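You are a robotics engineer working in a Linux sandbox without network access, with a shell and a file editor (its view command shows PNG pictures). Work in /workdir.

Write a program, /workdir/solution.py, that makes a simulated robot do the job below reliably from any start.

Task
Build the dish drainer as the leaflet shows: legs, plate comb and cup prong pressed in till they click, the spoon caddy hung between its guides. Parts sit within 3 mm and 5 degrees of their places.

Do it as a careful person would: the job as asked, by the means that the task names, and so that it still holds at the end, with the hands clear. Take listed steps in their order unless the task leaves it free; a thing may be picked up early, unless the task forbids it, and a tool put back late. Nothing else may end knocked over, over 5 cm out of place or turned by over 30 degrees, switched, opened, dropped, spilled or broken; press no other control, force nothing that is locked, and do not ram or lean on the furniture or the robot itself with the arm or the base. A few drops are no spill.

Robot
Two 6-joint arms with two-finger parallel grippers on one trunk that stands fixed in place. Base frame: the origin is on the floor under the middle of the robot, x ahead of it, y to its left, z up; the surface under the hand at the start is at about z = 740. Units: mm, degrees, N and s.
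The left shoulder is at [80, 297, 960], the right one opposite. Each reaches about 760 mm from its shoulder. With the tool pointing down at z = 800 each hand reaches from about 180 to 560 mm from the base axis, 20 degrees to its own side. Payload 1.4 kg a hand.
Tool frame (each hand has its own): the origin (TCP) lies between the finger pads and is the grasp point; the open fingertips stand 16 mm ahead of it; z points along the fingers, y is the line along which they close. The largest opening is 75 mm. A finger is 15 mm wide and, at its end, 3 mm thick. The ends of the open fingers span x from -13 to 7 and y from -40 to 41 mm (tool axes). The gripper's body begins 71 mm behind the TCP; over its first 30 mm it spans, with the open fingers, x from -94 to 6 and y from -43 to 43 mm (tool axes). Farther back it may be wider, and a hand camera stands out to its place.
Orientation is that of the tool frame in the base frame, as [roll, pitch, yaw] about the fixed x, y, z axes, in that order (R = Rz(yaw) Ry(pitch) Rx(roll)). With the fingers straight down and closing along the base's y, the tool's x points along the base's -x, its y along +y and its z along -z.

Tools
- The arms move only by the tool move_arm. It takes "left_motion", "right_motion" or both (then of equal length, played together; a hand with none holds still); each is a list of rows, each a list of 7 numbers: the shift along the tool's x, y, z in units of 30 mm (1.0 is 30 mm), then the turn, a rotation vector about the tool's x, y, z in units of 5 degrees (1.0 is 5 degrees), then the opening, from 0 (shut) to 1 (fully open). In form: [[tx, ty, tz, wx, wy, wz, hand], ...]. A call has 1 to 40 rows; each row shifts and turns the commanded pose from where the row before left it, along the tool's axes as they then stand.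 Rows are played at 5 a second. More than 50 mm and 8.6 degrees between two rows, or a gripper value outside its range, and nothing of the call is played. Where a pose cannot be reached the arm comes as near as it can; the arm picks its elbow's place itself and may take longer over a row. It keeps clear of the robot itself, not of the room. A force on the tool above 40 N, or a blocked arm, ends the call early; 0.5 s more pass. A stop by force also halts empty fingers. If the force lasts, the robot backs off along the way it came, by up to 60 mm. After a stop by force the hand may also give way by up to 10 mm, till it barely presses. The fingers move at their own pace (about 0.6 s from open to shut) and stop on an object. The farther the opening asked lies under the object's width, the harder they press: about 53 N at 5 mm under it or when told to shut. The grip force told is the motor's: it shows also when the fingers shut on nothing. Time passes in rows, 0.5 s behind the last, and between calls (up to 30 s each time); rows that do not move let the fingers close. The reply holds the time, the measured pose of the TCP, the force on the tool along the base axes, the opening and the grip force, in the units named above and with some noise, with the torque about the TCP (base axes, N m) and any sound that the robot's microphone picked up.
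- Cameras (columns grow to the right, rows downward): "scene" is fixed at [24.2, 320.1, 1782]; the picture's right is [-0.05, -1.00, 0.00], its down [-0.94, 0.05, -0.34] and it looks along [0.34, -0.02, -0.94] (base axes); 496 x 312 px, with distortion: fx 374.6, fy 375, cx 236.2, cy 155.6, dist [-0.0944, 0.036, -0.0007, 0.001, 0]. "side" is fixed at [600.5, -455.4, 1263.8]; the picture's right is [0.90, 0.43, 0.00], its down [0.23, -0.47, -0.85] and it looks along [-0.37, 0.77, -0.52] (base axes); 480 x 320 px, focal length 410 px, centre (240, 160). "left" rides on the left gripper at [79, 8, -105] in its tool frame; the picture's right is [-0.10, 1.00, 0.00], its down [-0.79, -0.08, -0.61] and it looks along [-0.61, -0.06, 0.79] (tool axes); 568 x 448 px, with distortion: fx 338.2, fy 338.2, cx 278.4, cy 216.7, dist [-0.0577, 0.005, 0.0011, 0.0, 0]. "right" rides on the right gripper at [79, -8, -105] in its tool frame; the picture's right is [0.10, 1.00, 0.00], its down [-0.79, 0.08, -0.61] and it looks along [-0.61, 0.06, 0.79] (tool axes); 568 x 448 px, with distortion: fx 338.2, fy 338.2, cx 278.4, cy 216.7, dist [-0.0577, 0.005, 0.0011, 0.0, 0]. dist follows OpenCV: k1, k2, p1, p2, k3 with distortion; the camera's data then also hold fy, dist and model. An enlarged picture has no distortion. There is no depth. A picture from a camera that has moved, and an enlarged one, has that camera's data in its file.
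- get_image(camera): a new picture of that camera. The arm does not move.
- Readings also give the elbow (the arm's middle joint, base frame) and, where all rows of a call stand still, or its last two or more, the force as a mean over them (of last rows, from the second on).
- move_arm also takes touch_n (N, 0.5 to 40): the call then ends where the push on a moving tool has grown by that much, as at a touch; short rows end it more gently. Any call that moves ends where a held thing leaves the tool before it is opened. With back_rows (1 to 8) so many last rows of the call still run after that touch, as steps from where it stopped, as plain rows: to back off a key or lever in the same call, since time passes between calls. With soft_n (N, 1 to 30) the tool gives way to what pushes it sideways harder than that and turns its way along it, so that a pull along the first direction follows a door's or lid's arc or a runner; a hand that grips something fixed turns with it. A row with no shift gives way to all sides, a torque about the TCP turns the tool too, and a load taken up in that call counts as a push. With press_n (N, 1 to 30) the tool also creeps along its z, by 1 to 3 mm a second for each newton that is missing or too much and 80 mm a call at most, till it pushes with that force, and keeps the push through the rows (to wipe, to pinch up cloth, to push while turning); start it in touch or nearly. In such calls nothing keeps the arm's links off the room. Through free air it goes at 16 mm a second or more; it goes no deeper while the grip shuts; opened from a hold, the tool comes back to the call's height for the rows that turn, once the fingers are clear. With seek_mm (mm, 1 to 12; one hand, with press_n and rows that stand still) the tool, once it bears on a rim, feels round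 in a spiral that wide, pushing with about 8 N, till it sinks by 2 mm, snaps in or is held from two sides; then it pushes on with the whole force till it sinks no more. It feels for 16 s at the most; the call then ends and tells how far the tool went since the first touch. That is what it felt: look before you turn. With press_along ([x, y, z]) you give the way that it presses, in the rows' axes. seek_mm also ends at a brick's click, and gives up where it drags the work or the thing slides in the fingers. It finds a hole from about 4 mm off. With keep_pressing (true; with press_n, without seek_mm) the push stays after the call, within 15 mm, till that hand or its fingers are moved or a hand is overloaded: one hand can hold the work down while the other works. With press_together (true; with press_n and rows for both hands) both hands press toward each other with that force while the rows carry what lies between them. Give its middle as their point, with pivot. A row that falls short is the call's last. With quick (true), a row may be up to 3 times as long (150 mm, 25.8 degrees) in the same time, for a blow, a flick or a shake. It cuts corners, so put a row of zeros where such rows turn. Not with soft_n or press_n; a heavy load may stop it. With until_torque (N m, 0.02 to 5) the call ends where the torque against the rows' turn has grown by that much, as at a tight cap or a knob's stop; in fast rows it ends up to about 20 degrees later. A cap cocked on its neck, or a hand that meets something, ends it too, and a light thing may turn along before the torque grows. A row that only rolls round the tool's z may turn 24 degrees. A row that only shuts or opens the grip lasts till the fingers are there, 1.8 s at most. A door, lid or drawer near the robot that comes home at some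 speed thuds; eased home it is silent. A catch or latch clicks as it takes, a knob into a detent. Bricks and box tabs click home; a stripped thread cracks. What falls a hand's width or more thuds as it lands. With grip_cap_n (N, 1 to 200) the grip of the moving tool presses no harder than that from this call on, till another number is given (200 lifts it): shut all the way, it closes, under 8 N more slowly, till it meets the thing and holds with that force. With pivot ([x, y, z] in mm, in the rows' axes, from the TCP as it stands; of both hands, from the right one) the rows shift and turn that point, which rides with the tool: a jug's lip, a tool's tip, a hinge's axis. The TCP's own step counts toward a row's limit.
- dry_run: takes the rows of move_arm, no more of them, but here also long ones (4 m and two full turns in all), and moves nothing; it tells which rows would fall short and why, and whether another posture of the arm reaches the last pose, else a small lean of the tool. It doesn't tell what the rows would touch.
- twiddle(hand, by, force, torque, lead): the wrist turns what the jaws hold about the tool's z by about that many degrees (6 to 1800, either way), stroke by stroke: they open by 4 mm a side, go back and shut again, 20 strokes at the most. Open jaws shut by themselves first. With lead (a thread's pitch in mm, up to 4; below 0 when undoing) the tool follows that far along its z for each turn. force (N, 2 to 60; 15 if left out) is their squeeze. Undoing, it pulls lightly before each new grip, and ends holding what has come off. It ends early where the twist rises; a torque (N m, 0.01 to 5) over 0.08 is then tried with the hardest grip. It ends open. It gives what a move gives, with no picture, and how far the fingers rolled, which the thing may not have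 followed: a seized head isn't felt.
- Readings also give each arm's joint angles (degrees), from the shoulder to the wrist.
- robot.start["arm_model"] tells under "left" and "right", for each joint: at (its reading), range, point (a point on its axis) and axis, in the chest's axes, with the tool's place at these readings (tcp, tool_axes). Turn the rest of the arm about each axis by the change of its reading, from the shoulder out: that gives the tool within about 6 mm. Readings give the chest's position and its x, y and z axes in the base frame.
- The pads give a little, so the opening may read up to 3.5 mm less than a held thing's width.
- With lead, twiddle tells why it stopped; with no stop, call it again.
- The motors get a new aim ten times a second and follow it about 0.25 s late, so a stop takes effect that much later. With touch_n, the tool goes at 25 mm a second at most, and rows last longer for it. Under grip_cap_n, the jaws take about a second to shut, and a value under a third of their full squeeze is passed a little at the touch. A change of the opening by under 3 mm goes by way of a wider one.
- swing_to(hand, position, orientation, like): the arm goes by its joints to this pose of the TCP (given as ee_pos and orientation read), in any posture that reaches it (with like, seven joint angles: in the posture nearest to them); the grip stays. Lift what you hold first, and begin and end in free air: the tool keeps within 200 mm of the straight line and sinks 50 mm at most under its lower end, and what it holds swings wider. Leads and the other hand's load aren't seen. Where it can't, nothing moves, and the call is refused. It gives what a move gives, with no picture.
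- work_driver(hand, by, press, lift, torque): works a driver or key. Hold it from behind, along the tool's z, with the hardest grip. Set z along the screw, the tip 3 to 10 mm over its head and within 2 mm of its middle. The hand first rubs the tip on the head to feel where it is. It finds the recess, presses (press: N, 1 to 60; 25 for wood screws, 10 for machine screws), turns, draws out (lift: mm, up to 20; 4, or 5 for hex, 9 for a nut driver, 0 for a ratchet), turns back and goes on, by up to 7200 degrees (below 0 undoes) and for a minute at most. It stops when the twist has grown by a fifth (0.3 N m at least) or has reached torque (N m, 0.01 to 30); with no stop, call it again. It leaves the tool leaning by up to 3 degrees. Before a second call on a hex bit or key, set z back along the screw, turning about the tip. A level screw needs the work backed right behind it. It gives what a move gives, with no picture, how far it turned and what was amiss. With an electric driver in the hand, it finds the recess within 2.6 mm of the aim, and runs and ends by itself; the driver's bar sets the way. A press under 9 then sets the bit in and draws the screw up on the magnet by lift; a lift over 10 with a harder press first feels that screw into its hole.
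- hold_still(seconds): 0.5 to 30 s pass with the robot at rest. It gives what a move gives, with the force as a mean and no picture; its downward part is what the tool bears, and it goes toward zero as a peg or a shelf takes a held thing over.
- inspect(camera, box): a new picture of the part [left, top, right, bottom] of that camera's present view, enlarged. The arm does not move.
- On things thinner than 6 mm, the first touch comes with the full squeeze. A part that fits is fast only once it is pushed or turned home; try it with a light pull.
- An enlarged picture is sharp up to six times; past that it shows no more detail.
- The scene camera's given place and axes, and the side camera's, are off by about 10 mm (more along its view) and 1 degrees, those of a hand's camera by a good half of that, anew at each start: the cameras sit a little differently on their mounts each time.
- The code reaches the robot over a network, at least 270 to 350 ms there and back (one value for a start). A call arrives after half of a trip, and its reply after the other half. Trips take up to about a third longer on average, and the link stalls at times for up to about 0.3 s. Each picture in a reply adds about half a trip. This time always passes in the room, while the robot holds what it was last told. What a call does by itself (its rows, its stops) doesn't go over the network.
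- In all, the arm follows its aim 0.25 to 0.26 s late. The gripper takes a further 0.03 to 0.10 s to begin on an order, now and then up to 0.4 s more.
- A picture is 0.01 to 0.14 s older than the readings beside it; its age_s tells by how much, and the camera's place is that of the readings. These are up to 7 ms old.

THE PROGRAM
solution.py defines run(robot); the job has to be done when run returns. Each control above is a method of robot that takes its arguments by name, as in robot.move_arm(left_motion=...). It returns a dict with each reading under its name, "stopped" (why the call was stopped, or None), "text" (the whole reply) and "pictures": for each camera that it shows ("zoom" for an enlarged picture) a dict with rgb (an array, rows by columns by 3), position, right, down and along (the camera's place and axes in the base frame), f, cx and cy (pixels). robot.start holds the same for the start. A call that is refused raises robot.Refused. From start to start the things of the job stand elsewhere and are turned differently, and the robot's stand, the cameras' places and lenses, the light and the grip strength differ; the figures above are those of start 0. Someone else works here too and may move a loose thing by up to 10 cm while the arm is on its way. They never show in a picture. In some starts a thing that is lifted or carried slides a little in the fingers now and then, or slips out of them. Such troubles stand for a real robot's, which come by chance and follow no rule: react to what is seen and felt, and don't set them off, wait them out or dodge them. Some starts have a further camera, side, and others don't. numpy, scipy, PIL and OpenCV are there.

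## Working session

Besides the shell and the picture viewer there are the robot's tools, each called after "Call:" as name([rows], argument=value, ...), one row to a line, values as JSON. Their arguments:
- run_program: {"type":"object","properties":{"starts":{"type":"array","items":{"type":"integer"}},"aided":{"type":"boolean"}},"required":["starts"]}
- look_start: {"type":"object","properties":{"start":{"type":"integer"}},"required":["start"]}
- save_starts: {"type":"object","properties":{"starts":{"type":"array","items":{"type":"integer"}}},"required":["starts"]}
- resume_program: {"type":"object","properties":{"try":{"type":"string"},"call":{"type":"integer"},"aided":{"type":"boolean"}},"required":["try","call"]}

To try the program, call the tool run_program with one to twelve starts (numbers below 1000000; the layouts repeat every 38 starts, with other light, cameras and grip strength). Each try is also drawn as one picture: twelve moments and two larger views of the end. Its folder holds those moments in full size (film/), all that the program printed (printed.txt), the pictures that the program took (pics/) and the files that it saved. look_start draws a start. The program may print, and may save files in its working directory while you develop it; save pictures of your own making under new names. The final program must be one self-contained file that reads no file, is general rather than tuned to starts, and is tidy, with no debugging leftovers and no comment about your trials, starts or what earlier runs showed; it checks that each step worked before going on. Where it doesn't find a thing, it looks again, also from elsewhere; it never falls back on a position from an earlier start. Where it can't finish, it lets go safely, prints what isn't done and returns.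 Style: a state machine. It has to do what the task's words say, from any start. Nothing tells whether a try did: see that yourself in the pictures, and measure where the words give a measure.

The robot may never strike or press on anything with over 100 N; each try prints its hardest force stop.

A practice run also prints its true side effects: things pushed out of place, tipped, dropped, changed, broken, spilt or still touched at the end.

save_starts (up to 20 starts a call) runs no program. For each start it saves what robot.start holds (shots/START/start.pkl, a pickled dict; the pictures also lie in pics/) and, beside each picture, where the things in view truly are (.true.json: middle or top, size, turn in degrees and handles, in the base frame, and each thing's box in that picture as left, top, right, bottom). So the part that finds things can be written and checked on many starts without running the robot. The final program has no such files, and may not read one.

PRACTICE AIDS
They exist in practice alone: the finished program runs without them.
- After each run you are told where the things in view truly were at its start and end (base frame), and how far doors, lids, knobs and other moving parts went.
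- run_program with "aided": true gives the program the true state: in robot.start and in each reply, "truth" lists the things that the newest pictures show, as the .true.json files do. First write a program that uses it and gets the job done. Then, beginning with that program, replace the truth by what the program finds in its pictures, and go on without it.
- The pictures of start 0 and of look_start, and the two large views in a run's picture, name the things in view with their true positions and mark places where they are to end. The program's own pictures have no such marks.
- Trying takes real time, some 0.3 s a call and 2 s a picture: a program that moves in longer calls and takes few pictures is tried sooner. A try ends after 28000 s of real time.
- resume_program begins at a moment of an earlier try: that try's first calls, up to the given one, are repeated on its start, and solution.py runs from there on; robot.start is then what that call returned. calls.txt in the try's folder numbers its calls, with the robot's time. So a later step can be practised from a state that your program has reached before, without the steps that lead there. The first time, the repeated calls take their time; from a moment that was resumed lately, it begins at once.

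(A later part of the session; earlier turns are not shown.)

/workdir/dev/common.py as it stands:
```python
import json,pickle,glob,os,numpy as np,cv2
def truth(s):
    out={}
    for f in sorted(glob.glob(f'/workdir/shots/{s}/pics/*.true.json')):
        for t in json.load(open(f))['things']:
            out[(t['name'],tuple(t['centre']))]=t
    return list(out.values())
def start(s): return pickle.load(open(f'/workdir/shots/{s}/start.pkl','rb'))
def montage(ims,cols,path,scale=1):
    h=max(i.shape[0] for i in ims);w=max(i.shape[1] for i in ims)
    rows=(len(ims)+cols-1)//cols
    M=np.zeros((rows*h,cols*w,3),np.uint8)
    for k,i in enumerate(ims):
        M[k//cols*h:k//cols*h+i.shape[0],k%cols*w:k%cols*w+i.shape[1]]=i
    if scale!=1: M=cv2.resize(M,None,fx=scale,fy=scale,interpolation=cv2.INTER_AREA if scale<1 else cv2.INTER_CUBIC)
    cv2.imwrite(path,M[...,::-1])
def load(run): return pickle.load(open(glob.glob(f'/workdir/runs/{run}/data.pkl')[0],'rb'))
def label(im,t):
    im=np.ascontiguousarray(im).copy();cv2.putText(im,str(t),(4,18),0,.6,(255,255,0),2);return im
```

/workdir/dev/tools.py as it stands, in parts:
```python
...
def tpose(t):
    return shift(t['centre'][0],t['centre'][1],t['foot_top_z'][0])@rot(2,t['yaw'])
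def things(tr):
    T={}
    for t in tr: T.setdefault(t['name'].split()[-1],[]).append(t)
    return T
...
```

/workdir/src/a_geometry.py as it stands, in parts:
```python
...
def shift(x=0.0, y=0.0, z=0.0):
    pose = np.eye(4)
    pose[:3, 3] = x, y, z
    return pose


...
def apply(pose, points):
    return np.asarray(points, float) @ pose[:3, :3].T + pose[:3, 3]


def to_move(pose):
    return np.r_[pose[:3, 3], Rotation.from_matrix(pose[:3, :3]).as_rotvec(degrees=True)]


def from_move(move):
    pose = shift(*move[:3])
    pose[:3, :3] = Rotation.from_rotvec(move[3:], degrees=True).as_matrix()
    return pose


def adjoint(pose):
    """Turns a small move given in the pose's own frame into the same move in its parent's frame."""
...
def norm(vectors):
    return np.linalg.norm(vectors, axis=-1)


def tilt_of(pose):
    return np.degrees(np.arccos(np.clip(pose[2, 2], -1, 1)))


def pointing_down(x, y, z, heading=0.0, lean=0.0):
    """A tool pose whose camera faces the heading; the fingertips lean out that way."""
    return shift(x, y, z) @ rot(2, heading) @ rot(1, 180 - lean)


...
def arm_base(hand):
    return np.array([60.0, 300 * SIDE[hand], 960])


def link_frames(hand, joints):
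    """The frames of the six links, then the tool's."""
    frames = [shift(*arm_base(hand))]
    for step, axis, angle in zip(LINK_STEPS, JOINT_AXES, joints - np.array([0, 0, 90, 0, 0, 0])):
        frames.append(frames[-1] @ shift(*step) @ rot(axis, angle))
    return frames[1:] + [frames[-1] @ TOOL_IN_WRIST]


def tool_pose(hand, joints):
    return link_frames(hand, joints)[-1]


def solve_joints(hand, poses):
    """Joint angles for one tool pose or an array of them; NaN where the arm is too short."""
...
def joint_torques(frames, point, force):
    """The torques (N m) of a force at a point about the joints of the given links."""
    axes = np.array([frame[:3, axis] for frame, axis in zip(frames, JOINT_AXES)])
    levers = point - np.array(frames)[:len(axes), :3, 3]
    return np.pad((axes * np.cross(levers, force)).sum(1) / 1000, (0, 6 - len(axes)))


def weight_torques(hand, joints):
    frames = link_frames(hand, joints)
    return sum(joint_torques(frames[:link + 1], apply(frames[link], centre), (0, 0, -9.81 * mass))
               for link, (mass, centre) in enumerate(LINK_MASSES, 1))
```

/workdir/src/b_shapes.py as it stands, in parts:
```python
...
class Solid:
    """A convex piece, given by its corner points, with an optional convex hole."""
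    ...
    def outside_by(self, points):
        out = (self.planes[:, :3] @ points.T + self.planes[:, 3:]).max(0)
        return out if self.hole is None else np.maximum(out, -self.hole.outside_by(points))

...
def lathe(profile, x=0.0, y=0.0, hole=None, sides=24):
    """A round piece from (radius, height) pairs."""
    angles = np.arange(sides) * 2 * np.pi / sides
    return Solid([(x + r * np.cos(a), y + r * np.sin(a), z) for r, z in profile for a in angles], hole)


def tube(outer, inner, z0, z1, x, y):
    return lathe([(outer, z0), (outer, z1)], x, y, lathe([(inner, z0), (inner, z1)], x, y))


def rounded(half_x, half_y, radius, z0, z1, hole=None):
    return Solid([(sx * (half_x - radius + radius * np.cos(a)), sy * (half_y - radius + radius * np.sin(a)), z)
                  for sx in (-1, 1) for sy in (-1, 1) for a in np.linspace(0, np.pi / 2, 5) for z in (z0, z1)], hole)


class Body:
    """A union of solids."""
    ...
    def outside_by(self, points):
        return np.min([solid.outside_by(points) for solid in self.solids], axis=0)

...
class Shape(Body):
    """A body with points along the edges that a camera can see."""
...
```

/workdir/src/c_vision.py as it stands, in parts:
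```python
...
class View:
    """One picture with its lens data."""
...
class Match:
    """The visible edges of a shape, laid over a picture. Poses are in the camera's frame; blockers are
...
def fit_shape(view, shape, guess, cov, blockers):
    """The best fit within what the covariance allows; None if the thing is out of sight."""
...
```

```bash
cd /workdir/src && cat > d_parts.py <<'EOF'
# ---------------------------------------------------------------------------------------------- the kit, the hands
# A part's frame is at the middle of its foot, z up.

QUADRANTS = ((1, 1), (-1, 1), (-1, -1), (1, -1))
POSTS = [(115 * a, 70 * b) for a, b in QUADRANTS]
SOCKETS = [shift(x, y, 8) for x, y in POSTS]                            # a leg's places on the pan
HOLDERS = [shift(30 * a - 50, 30 * b - 50, 6) for a, b in QUADRANTS]    # a leg's places on the tray
BASKET_SEAT = shift(z=72)                                               # on the pan
BASKET_PLACES = {'comb': shift(-50, 0, 5), 'prong': shift(75, 0, 5), 'caddy': shift(60, -115.5, -14.5)}


def pan_shape():
    return Shape([rounded(142.5, 97.5, 15.5, 0, 18, rounded(139.8, 94.8, 13.5, 4, 18))]
                 + [tube(12.1, 6.3, 4, 22, x, y) for x, y in POSTS], 4)


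def tray_shape():
    return Shape([rounded(135, 135, 17, 0, 10.6, rounded(132.4, 132.4, 15, 4, 10.6))]
                 + [lathe([(10.2, 4), (10.2, 20)], *holder[:2, 3]) for holder in HOLDERS], 5)


def basket_shape():
    solids = [box(-135, 135, -90, 90, *z, box(-131.5, 131.5, -86.5, 86.5, *z)) for z in ((45.8, 58), (0, 10.2))]
    solids.append(box(-131.5, 131.5, -26, 26, 0, 4.8))
    for k in (-1, 1):
        solids += [box(x - 5.6, x + 5.6, k * 90, k * 86.5, 10.2, 45.8) for x in np.linspace(-128.6, 128.6, 14)]
        solids += [box(k * 135, k * 131.5, y - 5.6, y + 5.6, 10.2, 45.8) for y in np.linspace(-80, 80, 9)]
    solids += [box(x - 5.3, x + 5.3, -86.5, 86.5, 0, 4.5) for x in range(-95, 96, 19)]
    solids += [tube(17, 5.6, 0, 12, x, y) for x, y in POSTS]
    solids += [lathe([(4, 4.8), (4, 11.5), (2.9, 14)], x, sides=12) for x in (-83, -17, 75)]
    solids += [box(x - 2.7, x + 2.7, -90, -86.5, 58, 64) for x in (36, 84)]
    return Shape(solids, 7)


def leg_shape():
    return Shape([lathe(profile, sides=40) for profile in (
        [(9.55, 14), (9.55, 64)], [(5, 64), (5, 74.3), (3.1, 77)], [(5, 0), (6, 2), (6, 14)])], 2.5)


def comb_shape():
    fin = [(19.9, 4.6)] + [(7.9 + 12 * np.cos(a), 43 + 12 * np.sin(a)) for a in np.linspace(0, np.pi / 2, 6)]
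    return Shape([box(0, k * 60, -22, 22, 0, 4.6, lathe([(4.5, 0), (4.5, 4.6)], k * 33)) for k in (-1, 1)]
                 + [Solid([(x + a * 1.9, b * y, z) for y, z in fin for a, b in QUADRANTS])
                    for x in range(-44, 45, 22)], 3)


def prong_shape():
    return Shape([lathe(profile, sides=40) for profile in (
        [(16, 0), (16, 11)], [(9.5, 11), (9.3, 45), (7, 82), (4, 87)])], 2.5)


def caddy_shape():
    return Shape([rounded(27.6, 24.8, 6.4, 0, 75, rounded(25.1, 22.3, 4.6, 3, 75)),
                  box(-20, 20, 23, 33, 72.5, 75), box(-20, 20, 30, 33, 54.4, 72.5)], 3)


def leaflet_shape():
    return Shape([Solid([(x, y, z) for x in (-210, 210) for y, z in ((-96, 0), (-94, 0), (94, 265), (96, 265))])], 8)


Grasp = namedtuple('Grasp', 'pose width opening cost')   # the tool's pose in the part's frame
LEANS = (0, 10, 18, 25, 30, 35, 40, 45, 50)


def grasps_at(x, y, z, headings, width, opening, cost=0.0):
    return [Grasp(pointing_down(x, y, z, heading, lean), width, opening, cost + ((lean - 12) / 20) ** 2)
            for heading in headings for lean in LEANS]


def basket_grasps():
    """Pinches of the top rail; the nearer to the basket's middle, the less it tips."""
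    places = [(x, k * 88.2, 0) for x in (0, -30, 30, -60, 60, -90) for k in (-1, 1) if (x, k) != (30, -1)]
    places += [(k * 133.2, y, 90) for y in (0, -40, 40) for k in (-1, 1)]
    return [grasp for x, y, heading in places for grasp in
            grasps_at(x, y, 49, (heading, heading + 180), 3.5, 30, abs(y if heading else x) / 25 + heading / 45)]


def caddy_grasps():
    grasps = grasps_at(0, -4, 65, (0,), 49.5, 0, 0)[:0] + grasps_at(0, -4, 65, (90, -90), 55, 75)
    for heading in (90, -90):
        grasps += sum((grasps_at(k * 26.4, -heading / 20, 67, (heading,), 2.5, 22, 1) for k in (-1, 1)), [])
    return grasps + grasps_at(-5, -23.5, 67, (0,), 2.5, 22, 0.7) + grasps_at(5, -23.5, 67, (180,), 2.5, 22, 0.7)


# turns: those that leave the part the same. rests: the ways it can stand or lie, upright first.
Kind = namedtuple('Kind', 'name shape colour turns rests grasps')


@lru_cache(None)
def kind(name):
    build, colour, symmetry, lying, grasps = {
        'pan': (pan_shape, 'grey', 2, [], []),
        'tray': (tray_shape, 'yellow', 1, [], []),
        'leaflet': (leaflet_shape, 'white', 1, [], []),
        'basket': (basket_shape, 'white', 1, [], basket_grasps()),
        'leg': (leg_shape, 'white', 24, [rot(0, 90)], grasps_at(0, 0, 46, (0,), 19, 42)),
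        'prong': (prong_shape, 'teal', 24, [rot(0, 97)],
                  grasps_at(0, 0, 38, (0,), 19, 46) + grasps_at(0, 0, 54, (0,), 19, 46, 1)),
        'comb': (comb_shape, 'teal', 2, [rot(0, 93), rot(0, 180)],
                 grasps_at(0, 0, 44, (90,), 4, 20) + grasps_at(0, 0, 36, (0,), 40, 64, 0.7)),
        'caddy': (caddy_shape, 'teal', 1, [rot(0, 90), rot(0, -82), rot(1, 90), rot(1, -90)], caddy_grasps()),
    }[name]
    turns = np.array([rot(2, 360 * k / symmetry) for k in range(symmetry)])
    return Kind(name, build(), colour, turns, [np.eye(4)] + lying, grasps)


# Sections through a finger, from its tip: z, front x, back x, inner y, outer y.
FINGER = ((15.0, 4.4, -2.9, 0.1, 1.9), (14.8, 6.85, -6.4, 0.1, 2.1), (-9.8, 7.2, -26.4, 0.45, 6.2),
          (-18.7, 7.8, -34.5, 1.2, 8.3), (-36.7, 7.9, -49.3, 2, 16))
FINGER_ROOM = ((16, 7, -7, 0, 3), (-20, 8, -36, 0, 10), (-38, 8, -58, 0, 20), (-57, 8, -94, 0, 33))


def finger_solids(sections, width):
    return [Solid([(x, k * (width / 2 + y), z) for z, *spans in pair for x in spans[:2] for y in spans[2:]])
            for k in (-1, 1) for pair in zip(sections, sections[1:])]


@lru_cache(None)
def gripper_body(width):
    """All that rides on the wrist: fingers, their racks, the motor, and the camera on its rod."""
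    rack = max(width / 2 + 33, 80 - width / 2)
    return Body(finger_solids(FINGER_ROOM, width) + [
        box(-94, 6, -rack, rack, -72, -57), box(-94, 6, -43, 43, -100, -71), lathe([(34, -100), (34, -200)], -44, sides=8),
        box(-10, 80, -12, 12, -140, -105), box(74, 102, -22, 22, -134, -102)])
EOF
cat > e_belief.py <<'EOF'
# ---------------------------------------------------------------------------------------------- what is known where

class Belief:
    """A Kalman filter over the errors of all frames."""

    def __init__(self):
        self.frames, self.cov = [], np.zeros((0, 0))

    def add(self, frame, sigmas):
        self.frames.append(frame)
        self.cov = block_diag(self.cov, np.diag(np.square(sigmas)))
        return slice(len(self.cov) - len(sigmas), len(self.cov))

    def sensitivity(self, frame, seen_from):
        """How the errors move one frame against another, in the first one's axes."""
        slope = np.zeros((6, len(self.cov)))
        for sign, link in ((1, frame), (-1, seen_from)):
            while link is not None:
                slope[:, link.slot] += sign * link.twists()
                link = link.parent
        return adjoint(inv(frame.pose())) @ slope

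    def learn(self, slope, cov, move, information):
        """Takes in a fit that went by this move from a guess with this covariance."""
        shared = self.cov @ slope.T
        errors = shared @ np.linalg.solve(cov, move)
        self.cov -= shared @ np.linalg.solve(np.eye(len(cov)) + information @ cov, information) @ shared.T
        self.cov = (self.cov + self.cov.T) / 2
        for frame in self.frames:
            frame.correct(errors[frame.slot])

    def restate(self, slot, slope, fresh):
        """Makes some errors a linear function of all, plus fresh uncertainty."""
        shared = slope @ self.cov
        own = shared @ slope.T + fresh
        self.cov[slot], self.cov[:, slot] = shared, shared.T
        self.cov[slot, slot] = own


class Frame:
    """An uncertain pose that rides on a parent frame (None: the room)."""

    def __init__(self, belief, parent, local, sigmas):
        self.belief, self.parent, self.local = belief, parent, local
        self.slot = belief.add(self, sigmas)

    def pose(self):
        return self.local if self.parent is None else self.parent.pose() @ self.local

    def twists(self):
        return adjoint(self.pose())

    def correct(self, move):
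        self.local = self.local @ from_move(move)


class Camera(Frame):
    def __init__(self, belief, name, picture, arm=None):
        view = View(picture)
        self.name, self.lens = name, view
        if arm is None:
            super().__init__(belief, None, view.told, (8, 8, 15, 0.8, 0.8, 0.8))
        else:
            super().__init__(belief, arm, inv(arm.read_pose) @ view.told, (4, 4, 10, 0.4, 0.4, 0.4))


class Thing(Frame):
    def __init__(self, belief, name):
        super().__init__(belief, None, np.eye(4), np.zeros(6))
        self.name, self.kind, self.shape = name, kind(name), kind(name).shape
        self.found = self.fitted = False

    def centre(self):
        return apply(self.pose(), self.shape.centre)

    def spread(self, sideways, up, tilt, turn):
        """A covariance in the thing's own axes, from uncertainties about its centre in the room's."""
        slope = adjoint(inv(self.pose()) @ shift(*self.centre())) * (sideways, sideways, up, tilt, tilt, turn)
        if len(self.kind.turns) > 2:
            slope[5] = 0
        return slope @ slope.T

    def loosen(self, *sigmas):
        self.belief.cov[self.slot, self.slot] += self.spread(*sigmas)

    def put(self, parent, local, *sigmas):
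        """Forgets where the thing was."""
        self.parent, self.local, self.found = parent, local, True
        self.belief.restate(self.slot, np.zeros((6, len(self.belief.cov))), self.spread(*sigmas))

    def ride_on(self, parent, *sigmas):
        """Hands the thing to another parent, where it is."""
        self.belief.restate(self.slot, self.belief.sensitivity(self, parent), self.spread(*sigmas))
        self.parent, self.local = parent, self.pose() if parent is None else inv(parent.pose()) @ self.pose()
EOF
cat > f_arm.py <<'EOF'
# ----------------------------------------------------------------------------------------------------------- arms

class Setback(Exception):
    """A step didn't go as it should; the job looks again and goes on."""


class Arm(Frame):
    """One arm. As a frame it is the true tool, which differs from the readings by a shift of the base and, in each
    joint, an offset, sag under weight, backlash and a rest that changes with the posture."""

    STIFFNESS = np.array([1.2, 1.15, 1.4, 0.19, 0.19, 0.19])    # N m a degree
    FRICTION = np.array([0.2, 0.65, 0.5, 0.2, 0.27, 0.33])      # degrees that a moving joint trails its command
    SHAKE = np.outer([0.9, -0.8, 0.7, -0.6, 0.5, -0.4, 0.3, -0.2, 0], [0.55, 1.5, -1.3, 0.6, -0.7, 0.8])
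    WOBBLE = np.array([0.1, 0.07, 0.07, 0.15, 0.15, 0.15])

    def __init__(self, belief, robot, hand):
        super().__init__(belief, None, None, np.r_[12, 12, 12, 0.7, 0.7, 0.7, 3, 2, 2, 0, 0.04, 0.06, 0.3, 0.3, 0,
                                                   0.07, 0.03, 0.03, 0.07, 0.07, 0.07, self.WOBBLE])
        self.robot, self.hand = robot, hand
        self.errors = np.r_[np.zeros(9), 0, 0.05, 0.1, 0.6, 0.5, 0, -0.14, np.zeros(11)]
        self.trim = np.array([0.05, -0.15, -0.1, 0, 0, 0])
        self.held, self.sounds, self.camera = None, '', None
        self.command = self.pose_in(robot.start)
        self.read(robot.start)
        self.opening = self.width

    def pose_in(self, reply):
        pose = shift(*reply[self.hand + '_ee_pos'])
        pose[:3, :3] = Rotation.from_euler('xyz', reply[self.hand + '_orientation'], degrees=True).as_matrix()
        return pose

    def read(self, reply):
        self.reply = reply
        self.read_pose = self.pose_in(reply)
        self.joints = solve_joints(self.hand, self.read_pose)
        if np.isnan(self.joints).any():
            angles, mirror = reply[self.hand + '_joint angles'], -SIDE[self.hand]
            self.joints = np.array([mirror * angles[0], angles[1], angles[3], angles[4],
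                                    mirror * (90 - angles[5]), mirror * angles[6]])
        self.lag = np.nan_to_num(solve_joints(self.hand, self.command) - self.joints)
        self.width = reply[self.hand + '_grip_width']
        self.force = np.array(reply.get(self.hand + '_mean force') or reply[self.hand + '_contact_force'])
        self.causes = self.error_causes(self.joints, self.lag)
        self.correct(0)

    def error_causes(self, joints, lag=0):
        return np.array([np.ones(6), weight_torques(self.hand, joints), np.clip(lag / self.FRICTION, -1, 1), np.ones(6)])

    def joint_errors(self, causes):
        return (causes * self.errors[3:].reshape(4, 6)).sum(0)

    def correct(self, errors):
        self.errors = self.errors + errors
        self.links = shift(*self.errors[:3]) @ link_frames(self.hand, self.joints + self.joint_errors(self.causes))
        self.local = self.links[-1]

    def twists(self):
        joints = np.transpose([adjoint(link)[:, 3 + axis] for link, axis in zip(self.links, JOINT_AXES)])
        return np.hstack([np.eye(6, 3)] + [joints * cause for cause in self.causes])

    def joints_for(self, poses):
        """The readings at which the true tool has this pose; for an array of poses, nearly so."""
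        true = solve_joints(self.hand, shift(*-self.errors[:3]) @ poses)
        near = true - self.joint_errors(self.error_causes(np.array([0, 70, 70, 20, 0, 0])))
        return near if true.ndim > 1 else true - self.joint_errors(self.error_causes(near))

    def take(self, reply):
        before = self.joints
        self.read(reply)
        kept = 0.98 * np.exp(-norm(self.joints - before) / 40)
        slot = slice(self.slot.stop - 6, self.slot.stop)
        self.belief.restate(slot, kept * np.eye(len(self.belief.cov))[slot], np.diag((1 - kept ** 2) * self.WOBBLE ** 2))
        self.correct(np.r_[np.zeros(21), (kept - 1) * self.errors[-6:]])
        self.sounds += ' '.join(line for line in reply['text'].lower().splitlines() if 'click' in line or 'thud' in line)

    def play(self, path):
        """Commands these joint angles, a row for each, or more where the step is too long for one."""
        rows, poses = [], [self.command]
        for joints in path:
            if np.isnan(joints).any():
                raise Setback(f'the {self.hand} arm is too short')
            start = poses[-1]
            move = to_move(inv(start) @ tool_pose(self.hand, np.clip(joints, JOINT_LOW, JOINT_HIGH)))
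            count = int(max(norm(move[:3]) / 48, norm(move[3:]) / 8.3)) + 1
            for k in range(count):
                poses.append(start @ from_move(move * (k + 1) / count))
                step = to_move(inv(poses[-2]) @ poses[-1])
                rows.append([*(step[:3] / 30).tolist(), *(step[3:] / 5).tolist(), min(self.opening / 75, 1.0)])
        for first in range(0, len(rows), 40):
            reply = self.robot.move_arm(**{self.hand + '_motion': rows[first:first + 40]})
            self.command = poses[min(first + 40, len(rows))]
            if reply['stopped']:
                self.command = self.pose_in(reply)
            self.take(reply)
            if reply['stopped']:
                raise Setback(reply['stopped'])

    def aim(self):
        """The joint angles that the arm is being told, without the trim."""
        return self.joints + self.lag - self.trim

    def travel(self, waypoints, pace=1.0):
        """Goes through these joint angles, easing in and out."""
        waypoints = np.array([self.aim(), *waypoints])
        if np.isnan(waypoints).any():
            raise Setback(f'the {self.hand} arm is too short')
        poses = [tool_pose(self.hand, joints) for joints in waypoints]
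        moves = np.array([to_move(inv(a) @ b) for a, b in zip(poses, poses[1:])])
        rows = np.r_[0, np.cumsum(np.maximum(norm(moves[:, :3]) / 26, norm(moves[:, 3:]) / 5) + 1e-6)] / pace
        times = rows[-1] * np.sin(np.linspace(0, np.pi / 2, int(rows[-1]) + 3)[1:]) ** 2
        self.play(np.transpose([np.interp(times, rows, column) for column in waypoints.T]) + self.trim)

    def line_to(self, pose, pace=0.5):
        """Moves the tool straight to the pose, leading each joint by what friction holds it back."""
        start = self.pose()
        move = to_move(inv(start) @ pose)
        path = np.array([self.joints_for(start @ from_move(move * share)) for share in np.linspace(0, 1, 7)[1:]])
        self.travel(path + np.clip((path - self.joints) / 0.4, -1, 1) * self.FRICTION, pace)

    def settle(self, pose):
        """Shakes the joints out of their friction at the pose, and trims away what is left."""
        joints = self.joints_for(pose)
        self.play(joints + self.trim + np.vstack([np.zeros(6), self.SHAKE]))
        self.trim = self.trim + 0.7 * np.clip(joints - self.joints, -2, 2)

    def set_opening(self, opening, rows=4):
        self.opening = opening
        self.play([self.aim() + self.trim] * rows)

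    def bend_for(self, point, force):
        """How far the command must lie beyond the joints to push with this force at this point."""
        return joint_torques(self.links[:6], point, force) / self.STIFFNESS

    def swing(self, joints):
        """Goes to the joint angles by the robot's own way, which also makes its commanded pose known."""
        self.command = tool_pose(self.hand, joints)
        angles = Rotation.from_matrix(self.command[:3, :3]).as_euler('xyz', degrees=True)
        self.take(self.robot.swing_to(hand=self.hand, position=self.command[:3, 3].tolist(), orientation=angles.tolist()))
EOF
cat > g_scene.py <<'EOF'
# -------------------------------------------------------------------------------------------------------- looking

class Scene:
    """The arms, cameras and things, and the looking that keeps them up to date."""

    FIT_NOISE = np.diag(np.square([0.15, 0.15, 0.25, 0.08, 0.08, 0.05]))
    SURE, SEEN = 0.55, 0.38     # scores of a fit

    def __init__(self, robot):
        self.robot, self.belief = robot, Belief()
        self.arms = [Arm(self.belief, robot, hand) for hand in SIDE]
        pictures = {name: robot.start['pictures'].get(name) or self.picture(name) for name in ('scene', *SIDE)}
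        pictures.update(robot.start['pictures'])
        for arm in self.arms:
            arm.camera = Camera(self.belief, arm.hand, pictures[arm.hand], arm)
        self.fixed = [Camera(self.belief, name, pictures[name]) for name in ('scene', 'side') if name in pictures]
        self.things = [Thing(self.belief, name) for name in
                       ('tray', 'pan', 'basket', 'leaflet', 'comb', 'caddy', 'prong', 'leg', 'leg', 'leg', 'leg')]
        self.tray, self.pan, self.basket, self.leaflet, self.comb, self.caddy, self.prong, *self.legs = self.things

    def picture(self, name):
        return self.robot.get_image(camera=name)['pictures'][name]

    def blockers(self, camera, thing):
        back = inv(camera.pose())
        return ([(gripper_body(round(arm.width)), back @ arm.pose(), 0.5 if thing is arm.held else 1.5) for arm in self.arms]
                + [(other.shape, back @ other.pose(), -0.5) for other in self.things if other.found and other is not thing])

    def fit(self, camera, view, thing, slack=0):
        slope = self.belief.sensitivity(thing, camera)
        cov = slope @ self.belief.cov @ slope.T + self.FIT_NOISE + slack
        return fit_shape(view, thing.shape, inv(camera.pose()) @ thing.pose(), cov, self.blockers(camera, thing))

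    def accept(self, camera, frame, fit):
        slope = self.belief.sensitivity(frame, camera)
        move = to_move(inv(frame.pose()) @ camera.pose() @ fit.pose)
        self.belief.learn(slope, slope @ self.belief.cov @ slope.T + self.FIT_NOISE, move, fit.information)

    def observe(self, camera, view, thing):
        """True if the picture shows the thing about where it should be, False if not, None if it can't tell."""
        best, best_slack = self.fit(camera, view, thing), 0
        if best is None:
            return None
        loose = ((2, 2, 3, 3), (6, 6, 10, 6)) if isinstance(thing.parent, Arm) else ((3, 0.3, 0.2, 2), (12, 0.5, 0.3, 6))
        for sigmas in loose:
            if best.score < self.SURE:
                slack = thing.spread(*sigmas)
                fit = self.fit(camera, view, thing, slack)
                if fit.score > best.score + 0.08:
                    best, best_slack = fit, slack
        self.last = best, best_slack
        if best.score < self.SEEN + 3 / (best.amount + 10):
            return False
        self.belief.cov[thing.slot, thing.slot] += best_slack
        self.accept(camera, thing, best)
        return True

    def look(self, camera, things):
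        view = View(self.picture(camera.name))
        return {thing: self.observe(camera, view, thing) for thing in things if thing.found}

    def see_fingers(self, arm, view):
        """Finds the fingers in a picture of the hand's own camera, which tells how that camera sits."""
        fingers = Shape(finger_solids(FINGER, arm.width), 1.5, outline_only=True)
        slope = self.belief.sensitivity(arm, arm.camera)
        fit = fit_shape(view, fingers, inv(arm.camera.local), slope @ self.belief.cov @ slope.T + self.FIT_NOISE, ())
        self.last = fit, 0
        if fit is None or fit.score < self.SEEN:
            return False
        self.accept(arm.camera, arm, fit._replace(information=fit.information / 10))
        return True
EOF
cat > /workdir/dev/build.py <<'EOF'
"""python dev/build.py [extra files...]  -> solution.py ; lib only -> dev/lib.py"""
import glob,sys
parts=sorted(glob.glob('/workdir/src/[a-z]_*.py'))
text='\n\n\n'.join(open(p).read().rstrip('\n') for p in parts)+'\n'
open('/workdir/dev/lib.py','w').write(text)
if sys.argv[1:]!=['lib']:
    for e in sys.argv[1:]: text+='\n\n'+open('/workdir/dev/'+e).read()
    open('/workdir/solution.py','w').write(text)
EOF
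cd /workdir/dev && python build.py lib && cat > t_ekf.py <<'EOF'
import sys,time
from lib import *
from common import *
np.set_printoptions(precision=2,suppress=True,linewidth=170)
run=sys.argv[1];D=load(run);s=int(run.split('start')[1])
class R: start=D['start']
t0=time.time();S=Scene(R);print('init',time.time()-t0,[(t.name,len(t.shape.points),len(t.shape.cloud)) for t in S.things[:8]])
rng=np.random.default_rng(0);TR={}
for t in truth(s):
    n=t['name'].split()[-1];th=next(x for x in S.things if x.name==n and not x.found)
    T=shift(*t['centre'][:2],t['foot_top_z'][0])@rot(2,t['yaw'])@shift(y=-4*(n=='caddy'));TR[th]=T
    th.put(None,shift(*rng.normal(0,3,2))@T@rot(2,rng.normal(0,1)),4,.3 if n in('pan','tray','basket') else 1,.1,1.5)
for sh in D['shots']:
    if sh['cam'] not in SIDE or sh['box'] is not None: continue
    a=next(a for a in S.arms if a.hand==sh['cam']);a.command=sh['cmd'][a.hand];a.take(sh['r']);v=View(sh['pic']);o='';t0=time.time()
    ok=S.see_fingers(a,v);o+=' F%.2f'%S.last[0].score
    for th in S.things:
        if not th.found or th.name=='leaflet': continue
        before=inv(a.camera.pose())@th.pose();r=S.observe(a.camera,v,th)
        if r is not None: o+=' %s%s%s %.2f/%d %.1f'%(th.name[:3],'' if r else '!','' if np.isscalar(S.last[1]) else '~',S.last[0].score,S.last[0].amount,norm(to_move(inv(before)@S.last[0].pose)[:3]))
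    print(a.hand[0],'%.1fs'%(time.time()-t0),o)
for a in S.arms: print(a.errors[:3],'\n',a.errors[3:].reshape(4,6),to_move(a.camera.local))
for th,T in TR.items(): print(th.name,to_move(inv(T)@th.pose()))
EOF
OPENBLAS_NUM_THREADS=1 python t_ekf.py 006_start16
```

```text
init 0.42587995529174805 [('tray', 1356, 988), ('pan', 2244, 1376), ('basket', 3684, 2093), ('leaflet', 376, 324), ('comb', 1030, 366), ('caddy', 1324, 349), ('prong', 1640, 248), ('leg', 1560, 180)]
l 0.1s  F0.53
l 0.0s  F0.52
l 0.0s  F0.47
l 0.0s  F0.57
l 0.0s  F0.53
l 0.0s  F0.51
l 0.0s  F0.53
l 0.0s  F0.49
l 0.0s  F0.48
l 0.0s  F0.47
l 0.0s  F0.49
l 0.0s  F0.53
l 0.0s  F0.55
l 0.0s  F0.56
l 0.0s  F0.52
l 0.0s  F0.54
l 0.0s  F0.48
l 0.0s  F0.49
l 0.0s  F0.52
l 0.0s  F0.50
l 0.0s  F0.53
l 0.0s  F0.49
l 0.0s  F0.53
l 0.0s  F0.44
l 0.0s  F0.53
l 0.0s  F0.50
l 0.0s  F0.47
l 0.0s  F0.48
l 0.0s  F0.50
l 0.0s  F0.55
l 0.0s  F0.52
l 0.0s  F0.50
l 0.0s  F0.46
l 0.0s  F0.47
l 0.0s  F0.49
l 0.0s  F0.49
l 0.0s  F0.51
l 0.0s  F0.54
l 0.0s  F0.53
l 0.0s  F0.51
l 0.0s  F0.42
l 0.0s  F0.20
r 0.2s  F0.60 tra 0.56/269 9.6 pan 0.57/205 5.1 com 0.56/274 5.3 cad 0.61/159 6.0 pro 0.71/48 2.4 leg 0.70/67 5.2 leg 0.66/67 7.2 leg 0.71/56 1.3 leg 0.69/56 4.6
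r 0.2s  F0.62 tra 0.62/319 5.5 pan 0.56/158 1.6 com 0.49/200 1.0 cad 0.62/126 1.5 pro 0.74/56 1.8 leg 0.70/65 0.8 leg 0.71/60 0.4 leg 0.70/53 0.5 leg 0.72/51 0.1
r 0.2s  F0.56 tra 0.67/291 1.1 pan 0.64/188 0.8 com 0.52/197 0.5 cad 0.73/131 0.3 leg 0.67/77 0.1 leg 0.71/74 0.2 leg 0.61/64 0.2 leg 0.60/62 0.2
r 0.3s  F0.57 tra 0.64/399 1.5 pan 0.49/335 1.2 bas 0.43/273 4.7 com 0.50/113 1.0 cad 0.65/147 1.7 pro 0.69/33 0.7 leg 0.69/53 0.2 leg 0.73/56 0.2 leg 0.61/29 0.2 leg 0.69/24 0.2
r 0.0s  F0.23
r 0.3s  F0.60 tra 0.66/330 1.4 pan 0.47/289 0.5 bas~ 0.47/26 36.5 com 0.56/239 1.2 cad 0.60/205 1.1 pro 0.71/40 0.4 leg 0.66/50 0.5 leg 0.62/63 0.3 leg 0.68/52 0.3 leg 0.61/56 0.2
r 0.2s  F0.49 tra 0.69/337 2.3 pan 0.48/217 1.0 com 0.58/251 0.1 cad 0.59/206 0.3 pro 0.64/49 0.6 leg 0.68/45 0.3 leg 0.64/50 0.3 leg 0.70/48 0.1 leg 0.63/53 0.2
r 0.2s  F0.49 tra 0.69/310 1.2 pan 0.44/69 1.8 com 0.63/179 0.4 cad 0.74/148 0.4 pro 0.71/81 0.3 leg 0.70/16 0.2 leg 0.63/56 0.2 leg 0.58/40 0.2 leg 0.66/53 0.1
r 0.1s  F0.51 tra 0.59/317 1.2 com 0.55/231 0.7 cad~ 0.64/78 1.1 pro 0.76/27 0.7 leg 0.71/51 0.4 leg 0.64/56 0.4 leg 0.71/58 0.2 leg 0.65/51 0.1
r 0.4s  F0.26 tra 0.58/339 1.5 pan 0.45/225 0.7 bas! 0.28/141 3.1 com 0.55/207 0.5 cad 0.57/182 1.4 pro 0.75/75 0.2 leg 0.64/37 0.3 leg 0.71/50 0.2 leg 0.71/14 0.2 leg 0.56/12 0.1
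r 0.2s  F0.59 tra 0.59/363 1.2 pan 0.57/162 0.9 com 0.52/262 0.5 cad 0.62/155 0.7 pro 0.62/25 0.2 leg 0.63/58 0.2 leg 0.67/58 0.1 leg 0.64/50 0.1 leg 0.71/50 0.1
r 0.1s  F0.59 tra 0.56/338 1.3 com 0.63/275 2.4 cad 0.64/153 1.5 pro 0.69/54 0.9 leg 0.75/14 0.5 leg 0.59/56 0.5 leg 0.69/61 0.4 leg 0.67/54 0.3
r 0.2s  F0.52 tra 0.59/364 1.3 pan 0.56/239 0.4 com 0.56/175 0.3 cad 0.65/164 0.8 pro! 0.48/18 0.1 leg 0.57/54 0.2 leg 0.60/55 0.1 leg 0.67/47 0.1 leg 0.67/48 0.1
r 0.2s  F0.55 tra 0.75/283 1.2 pan! 0.41/37 1.4 com 0.65/292 0.4 cad 0.65/194 0.6 pro 0.68/86 0.4 leg 0.59/23 0.2 leg 0.62/52 0.1
r 0.2s  F0.24 tra 0.64/341 0.7 pan 0.42/117 0.4 com 0.58/219 0.6 cad 0.55/187 0.7 pro 0.72/82 0.3 leg 0.63/33 0.4 leg 0.68/45 0.3
r 0.1s  F0.60 tra 0.76/212 2.2 com 0.65/284 0.2 cad 0.69/167 0.4 pro 0.72/41 0.1 leg 0.72/28 0.3
r 0.1s  F0.62 tra 0.66/217 1.1 com 0.59/350 0.5 cad 0.65/202 0.4 pro 0.67/38 0.2 leg 0.75/25 0.3 leg 0.71/76 0.2
r 0.2s  F0.60 tra 0.56/308 0.7 pan! 0.46/15 0.8 com 0.56/244 0.8 cad 0.63/198 0.6 pro 0.74/45 0.1 leg 0.62/33 0.1 leg 0.76/26 0.1 leg 0.69/42 0.1
r 0.1s  F0.55 tra 0.70/325 1.6 com 0.56/169 0.7 cad 0.68/200 0.7 pro 0.75/83 0.3 leg 0.60/53 0.4 leg 0.68/59 0.2 leg 0.66/50 0.2 leg 0.59/56 0.1
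r 0.0s  F0.59
r 0.2s  F0.57 tra 0.71/209 1.0 pan 0.51/59 0.6 com 0.61/351 0.4 pro 0.72/68 0.3 leg 0.65/89 0.1 leg 0.70/42 0.0
r 0.0s  F0.61
r 0.4s  F0.60 tra 0.67/224 0.9 pan 0.44/243 0.6 bas! 0.30/346 5.2 com 0.65/353 0.5 pro 0.63/93 0.3 leg 0.71/59 0.2 leg 0.69/66 0.2 leg 0.73/73 0.2
r 0.1s  F0.60 tra 0.61/159 1.1 com 0.67/91 2.8 cad 0.67/184 2.3 pro 0.68/88 0.6
r 0.3s  F0.61 tra 0.64/310 0.5 pan 0.45/244 0.7 bas!~ 0.33/43 28.2 com 0.58/246 0.3 cad 0.52/205 0.6 pro 0.62/90 0.1 leg 0.71/51 0.2 leg 0.68/53 0.1 leg 0.72/55 0.2
r 0.1s  F0.60 tra 0.82/204 1.9 com 0.72/27 1.1 cad 0.64/202 0.6 pro 0.71/74 0.5
r 0.2s  F0.60 tra 0.62/198 0.6 pan 0.50/126 0.7 com 0.60/284 0.4 cad 0.65/89 0.5 pro 0.72/99 0.2 leg 0.72/42 0.3 leg 0.72/76 0.1
[0. 0. 0.] 
 [[ 0.    0.    0.    0.    0.    0.  ]
 [ 0.    0.05  0.1   0.6   0.5   0.  ]
 [-0.14  0.    0.    0.    0.    0.  ]
 [ 0.    0.    0.    0.    0.    0.  ]] [  82.99   12.28 -119.14  -28.81  -30.61   91.53]
[ 9.64  0.96 -1.58] 
 [[ 0.34 -0.15 -0.55  2.6  -1.41 -0.2 ]
 [ 0.    0.02  0.1   0.43 -0.08  0.  ]
 [-0.16 -0.    0.04  0.04  0.02  0.01]
 [-0.02  0.02  0.   -0.03  0.04  0.17]] [ 70.16 -12.04 -94.45 -30.59 -28.23  81.11]
pan [ 1.16  0.33 -0.15 -0.18 -0.16  0.38]
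basket [37.09 12.72 -0.14  0.02 -0.27 13.62]
caddy [ 0.96 -0.23 -0.08  0.05  0.27  0.42]
leg [-0.29  1.    0.33  0.1   0.12  0.04]
leg [-0.29  0.95  0.34  0.05  0.1  -1.25]
leg [-1.41  0.95  0.28  0.1   0.19 -0.32]
leg [-1.39  0.86  0.32  0.02  0.15 -0.13]
comb [ 0.52 -1.21 -0.27  0.06  0.1   0.11]
prong [-0.65  0.97 -0.22  0.02 -0.02 -0.74]
tray [ 1.   -1.32  0.11 -0.06  0.14 -0.06]
```

```bash
cd /workdir/src && python - <<'EOF'
import re
p='d_parts.py';s=open(p).read()
s=s[:s.index('@lru_cache(None)\ndef gripper_body')]+'''@lru_cache(None)
def gripper_body(width, with_camera=True):
    """All that rides on the wrist: the fingers, their racks, the motor, and the camera on its rod."""
    rack = max(width / 2 + 33, 80 - width / 2)
    solids = finger_solids(FINGER_ROOM, width) + [box(-94, 6, -rack, rack, -72, -57), box(-94, 6, -43, 43, -100, -71),
                                                  lathe([(34, -100), (34, -200)], -44, sides=8)]
    return Body(solids + with_camera * [box(-10, 80, -12, 12, -140, -105), box(74, 102, -22, 22, -134, -102)])
'''
s=s.replace("grasps_at(0, -4, 65, (0,), 49.5, 0, 0)[:0] + ","")
open(p,'w').write(s)
p='g_scene.py';s=open(p).read()
s=s.replace('''        return ([(gripper_body(round(arm.width)), back @ arm.pose(), 0.5 if thing is arm.held else 1.5) for arm in self.arms]
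''','''        return ([(gripper_body(round(arm.width), camera is not arm.camera), back @ arm.pose(), 0.5) for arm in self.arms]
''')
s=s.replace("if fit.score > best.score + 0.08:","if fit.score > max(best.score + 0.08, self.SEEN + 10 / (fit.amount + 10)):")
open(p,'w').write(s)
EOF
cat > i_plan.py <<'EOF'
# ------------------------------------------------------------------------------------------------------- planning

HOVER = 75.0    # how far over a grasp or a place the hand comes and goes

# One carry: the arm, its grasp on the part as it now stands, and where the part goes, on which support.
Carry = namedtuple('Carry', 'cost arm grasp support seat')


def strain(joints):
    """How awkward a posture is; infinite where the arm can't take it."""
    _, _, elbow, pitch, bend, roll = np.moveaxis(joints, -1, 0)
    possible = ((joints > JOINT_LOW + 3) & (joints < JOINT_HIGH - 3)).all(-1) & (elbow > 30)
    cost = (np.maximum(55 - elbow, 0) / 15) ** 2 + (np.maximum(pitch - 72, 0) / 10) ** 2 + (bend / 30) ** 2 + (roll / 80) ** 2
    return np.where(possible, cost, np.inf)


def clearance(body, pose, cloud):
    """How far a body at this pose stays from the points and from the table."""
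    points = apply(inv(pose), cloud)
    points = points[body.bounds.outside_by(points) < 40]
    return body.outside_by(points).min(initial=min(40, apply(pose, body.corners)[:, 2].min() - TABLE))


class GraspCosts:
    """For each arm, pose of a part and grasp, the cost of having the hand there. Until an entry is checked for
    collisions it is only a lower bound."""

    def __init__(self, arms, part, poses, grasps, cloud):
        self.part, self.poses, self.grasps, self.cloud = part, np.array(poses), grasps, cloud
        self.holds = part.kind.turns @ np.array([grasp.pose for grasp in grasps])[:, None]
        self.tools = self.poses[:, None, None] @ self.holds
        self.options = np.array([strain(arm.joints_for(self.tools))
                                 + 0.1 * strain(arm.joints_for(shift(z=HOVER) @ self.tools)) for arm in arms])
        self.options += np.array([grasp.cost for grasp in grasps])[:, None] / 2
        self.costs, self.checked = self.options.min(-1), set()

    def turn(self, entry):
        return self.options[entry].argmin()

    def holds_up(self, entry):
        """Checks the best option of an entry (arm, pose, grasp); False if that was still to do."""
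        option = (*entry, self.turn(entry))
        if option in self.checked:
            return True
        self.checked.add(option)
        cloud = np.vstack([self.cloud, apply(self.poses[entry[1]], self.part.shape.cloud)])
        gap = clearance(gripper_body(self.grasps[entry[2]].opening), self.tools[option[1:]], cloud)
        self.options[option] += (max(9 - gap, 0) / 3) ** 2 if gap > 1 else np.inf
        self.costs[entry] = self.options[entry].min()
        return False

    def grasp(self, entry):
        return self.grasps[entry[2]]._replace(pose=self.holds[entry[2], self.turn(entry)])


class Planner:
    def __init__(self, scene):
        self.scene = scene

    def cloud(self, without=None):
        return np.vstack([np.zeros((0, 3))] + [apply(thing.pose(), thing.shape.cloud) for thing in self.scene.things
                                               if thing.found and thing is not without])

    def costs(self, part, places, arms=None, grasps=None):
        poses = [seat if support is None else support.pose() @ seat for support, seat in places]
        return GraspCosts(arms or self.scene.arms, part, poses, grasps or part.kind.grasps, self.cloud(part))

    def direct(self, part, places, surcharge=0):
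        """The best single carry to one of the places (support, seat), or None."""
        here, there = self.costs(part, [(None, part.pose())]), self.costs(part, places)
        while True:
            total = here.costs + there.costs + np.reshape(surcharge, (-1, 1))
            arm, place, grasp = best = np.unravel_index(total.argmin(), total.shape)
            if np.isinf(total[best]):
                return None
            if here.holds_up((arm, 0, grasp)) and there.holds_up(best):
                return Carry(total[best], self.scene.arms[arm], here.grasp((arm, 0, grasp)), *places[place])

    def seat_for_held(self, arm, support, seat):
        """The seat, turned as suits the way the part sits in the hand; None if the hand can't bring it there."""
        part = arm.held
        there = self.costs(part, [(support, seat)], [arm], [Grasp(inv(part.local), 0, min(round(arm.width) + 16, 75), 0)])
        while np.isfinite(there.costs).all():
            if there.holds_up((0, 0, 0)):
                return seat @ part.kind.turns[there.turn((0, 0, 0))]
        return None

    def route(self, arm, goal):
        """Joint angles to pass on the way to the goal, so that the hand and its load keep clear of the things."""
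        cloud, start = self.cloud(arm.held), arm.joints
        bodies = [(gripper_body(round(max(arm.width, arm.opening))), np.eye(4))]
        if arm.held:
            bodies.append((Body([arm.held.shape.bounds]), arm.held.local))

        def gap_at(joints):
            tool = shift(*arm.errors[:3]) @ tool_pose(arm.hand, joints + arm.joint_errors(arm.causes))
            return min(clearance(body, tool @ local, cloud) for body, local in bodies)

        wanted, best = min(28, 0.8 * gap_at(start), 0.8 * gap_at(goal)), None
        for shoulder, elbow in ((0, 0), (5, 0), (10, 4), (16, 6), (20, 20), (28, 15), (35, 35)):
            lift = np.array([0, -shoulder, elbow, 0, 0, 0])
            corners = np.clip([start, start + lift, goal + lift, goal], JOINT_LOW + 1, JOINT_HIGH - 1)
            path = np.vstack([np.linspace(a, b, int(abs(b - a).max() / 3) + 2)[1:] for a, b in zip(corners, corners[1:])])
            gap = min(map(gap_at, path))
            if best is None or gap > best[0] + 1:
                best = gap, path
            if gap >= wanted:
                break
        return best[1]
EOF
cd /workdir/dev && cat > dbg.py <<'EOF'
# ---- development wrapper: records calls, draws fits
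import pickle as _pk, os as _os, time as _time, traceback as _tb
np.set_printoptions(precision=1, suppress=True, linewidth=200)
class Rec:
    def __init__(s, robot):
        s._r=robot; s.start=robot.start; s.Refused=robot.Refused; s.log=[]
    def __getattr__(s, name):
        f=getattr(s._r,name)
        def g(**k):
            try: r=f(**k)
            except s.Refused as e: s.log.append((name,k,str(e))); LOG('REFUSED',name,e); raise
            s.log.append((name,k,r))
            if 'pictures' not in r or not r['pictures']:
                x={a:b for a,b in r.items() if not a.startswith(('left_','right_','chest')) and a not in('text','time','pictures','truth') and b}
                if x: LOG('  extra',x)
            return r
        return g
_REC=None; _LOG=[]; _OV={}
def LOG(*a): _LOG.append('[%d] '%len(_REC.log)+' '.join(str(round(x,2) if isinstance(x,float) else x) for x in a))
def _draw(S,camera,view,shape,pose,ok,bl,name):
    n=len(_REC.log)
    if _OV.get('n')!=n: _OV.update(n=n,im=cv2.resize(view.rgb,None,fx=2,fy=2,interpolation=cv2.INTER_CUBIC))
    im=_OV['im'];m=Match(view,shape,pose,bl)
    for q in ((m.pixels[m.weight>.1]+.5)*2-.5).round().astype(int): im[q[1],q[0]]=im[q[1],q[0]+1]=(0,0,255) if ok else (255,0,0)
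    cv2.imwrite('ov_%03d.jpg'%n,im[...,::-1],[1,88])
_obs=Scene.observe
def _observe(S,camera,view,thing,*a,**k):
    before=inv(camera.pose())@thing.pose();S.last=None;fits=[];f0=S.fit
    def fit(*a,**k):
        f=f0(*a,**k);fits.append(f);return f
    S.fit=fit
    try: r=_obs(S,camera,view,thing,*a,**k)
    finally: del S.fit
    if r is not None:
        now=inv(camera.pose())@thing.pose()
        LOG('   see',camera.name,thing.name,'ok' if r else 'NO',' '.join('%.2f/%d'%(f.score,f.amount) for f in fits if f),to_move(inv(before)@now))
        _draw(S,camera,view,thing.shape,now,r,S.blockers(camera,thing),thing.name)
    return r
Scene.observe=_observe
_run=run
def run(robot):
    global _REC
    _REC=Rec(robot);t=_time.time();c=_time.process_time()
    try: _run(_REC)
    except Exception: print(_tb.format_exc()); LOG(_tb.format_exc())
    finally:
        open('log.txt','w').write('\n'.join(_LOG)+'\n')
        if not _os.environ.get('REPLAY'): _pk.dump(dict(start=robot.start,log=_REC.log),open('rec.pkl','wb'))
        print('calls',len(_REC.log),'wall %.0f cpu %.0f'%(_time.time()-t,_time.process_time()-c))
EOF
cat > x1.py <<'EOF'
def park(S,P,arm):
    k=SIDE[arm.hand];arm.travel(P.route(arm,solve_joints(arm.hand,pointing_down(170,500*k,980,60*k,10))))
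def from_truth(S,robot):
    tr={}
    for t in robot.start['truth']+robot.get_image(camera='scene')['truth']+robot.get_image(camera='side')['truth']: tr[t['name'],tuple(t['centre'])]=t
    for t in tr.values():
        n=t['name'].split()[-1];th=next(x for x in S.things if x.name==n and not x.found)
        th.put(None,shift(*t['centre'][:2],t['foot_top_z'][0])@rot(2,t['yaw'])@shift(y=-4*(n=='caddy')),3,.3 if n in('pan','tray','basket') else 1,.1 if n!='leg' else 1,1)
    if not S.leaflet.found: S.leaflet.put(None,shift(S.pan.pose()[0,3]+275,S.pan.pose()[1,3],740)@rot(2,-90),1,1,1,1)
def view_pose(arm,target,heading,dist,lean):
    d=target-arm_base(arm.hand);h=np.degrees(np.arctan2(d[1],d[0]))+heading
    for l in range(lean,60,5):
        T=pointing_down(*target,h,l);C=T@arm.camera.local
        T=shift(*(target-C[:3,3]-dist*(C[:3,2]-.25*C[:3,1])))@T;q=arm.joints_for(T)
        if np.isfinite(strain(q)) and T[2,3]>880: return q
def calibrate(S,P,arm,targets):
    for i,(th,heading,dist,lean,op) in enumerate(targets):
        q=view_pose(arm,th.centre(),heading,dist,lean)
        if q is None: LOG('no view');continue
        arm.opening=op;arm.travel(P.route(arm,q));v=View(S.picture(arm.hand))
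        if i<3: LOG('fingers',S.see_fingers(arm,v),S.last[0].score,to_move(arm.camera.local))
        for t in [th]+[t for t in S.things if t is not th and t.name!='leaflet']: S.observe(arm.camera,v,t)
    LOG(arm.errors[:9])
def pick(S,P,arm,part,g):
    T=lambda h:shift(z=h)@part.pose()@g.pose
    ctx=[part]+[t for t in (S.tray,S.pan) if t is not part]
    arm.opening=g.opening;arm.travel(P.route(arm,arm.joints_for(T(HOVER))));S.look(arm.camera,ctx)
    arm.line_to(T(45));arm.settle(T(45));S.look(arm.camera,ctx);LOG('pick err',to_move(inv(T(45))@arm.pose()))
    arm.line_to(T(0));S.look(arm.camera,ctx);LOG('pick err',to_move(inv(T(0))@arm.pose()))
    arm.set_opening(0,6);LOG('width',arm.width,arm.force,to_move(inv(T(0))@arm.pose()))
    part.ride_on(arm,2,1,2,2);arm.held=part
    arm.line_to(shift(z=HOVER)@arm.pose());S.look(arm.camera,[part]);LOG('in hand',to_move(part.local@g.pose),arm.force)
def insert(S,P,arm,part,sup,seat,depth,mode):
    seat=P.seat_for_held(arm,sup,seat)
    T=lambda h:shift(z=h)@sup.pose()@seat@inv(part.local)
    err=lambda:to_move(inv(sup.pose()@seat)@part.pose())
    def rep(t): LOG(t,err(),'F',arm.force,'lag',arm.lag,'w',arm.width)
    arm.travel(P.route(arm,arm.joints_for(T(HOVER))));S.look(arm.camera,[sup,part])
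    arm.line_to(T(depth+12))
    for i in range(3):
        arm.settle(T(depth+10));rep('settled');S.look(arm.camera,[sup,part]);rep('seen')
        if norm(err()[:2])<.7:break
    arm.line_to(T(depth+2),.2);rep('near')
    arm.line_to(T(depth-6),.2);rep('down');S.look(arm.camera,[sup,part]);rep('seen')
    for i in range(3):
        if err()[2]<depth-3:break
        arm.play(arm.joints_for(T(depth-6))+arm.trim+arm.SHAKE*(1+.3*i));rep('shaken');S.look(arm.camera,[sup,part]);rep('seen')
    if err()[2]<depth-2:
        arm.sounds=''
        for F in (3,6,10,14,18,22,26,30):
            q=arm.joints_for(T(max(err()[2]-3,0)))+arm.bend_for(part.pose()[:3,3],(0,0,-F))
            a=arm.aim();arm.play([a+(q-a)*s+arm.trim for s in(.33,.67,1,1,1)]);rep('push %d'%F)
            if arm.sounds: break
        S.look(arm.camera,[sup,part]);rep('seen')
        arm.travel([arm.joints_for(T(err()[2]))],.7);rep('eased')
    arm.set_opening(min(arm.width+18,75));arm.held=None;part.ride_on(sup,1,1,2,1);sup.loosen(1,0,0,.5)
    arm.line_to(shift(z=HOVER)@arm.pose());S.look(arm.camera,[sup,part]);rep('left')
    print(part.name,err())
def run(robot):
    S=Scene(robot);P=Planner(S);L,R=S.arms
    for a in (R,L): park(S,P,a)
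    from_truth(S,robot)
    calibrate(S,P,R,[(S.tray,0,350,0,20),(S.tray,50,330,5,75),(S.tray,-50,330,15,45),(S.pan,0,380,20,45)]);park(S,P,R)
    calibrate(S,P,L,[(S.basket,0,350,0,20),(S.pan,50,330,5,75),(S.pan,-50,330,15,45),(S.tray,0,380,20,45)]);park(S,P,L)
    last=L;todo=list(S.legs)
    for seat in sorted(SOCKETS,key=lambda s:-(S.pan.pose()@s)[0,3])[:3]:
        cs=[(P.direct(l,[(S.pan,seat)]),l) for l in todo];c,leg=min([c for c in cs if c[0]],key=lambda c:c[0].cost);todo.remove(leg)
        LOG('PLAN',c.arm.hand,c.cost,180-tilt_of(c.grasp.pose))
        if c.arm is not last: park(S,P,last)
        last=c.arm;pick(S,P,c.arm,leg,c.grasp);insert(S,P,c.arm,leg,S.pan,seat,14,0)
    park(S,P,last)
EOF
python build.py x1.py dbg.py
```

```text
(no output)
```

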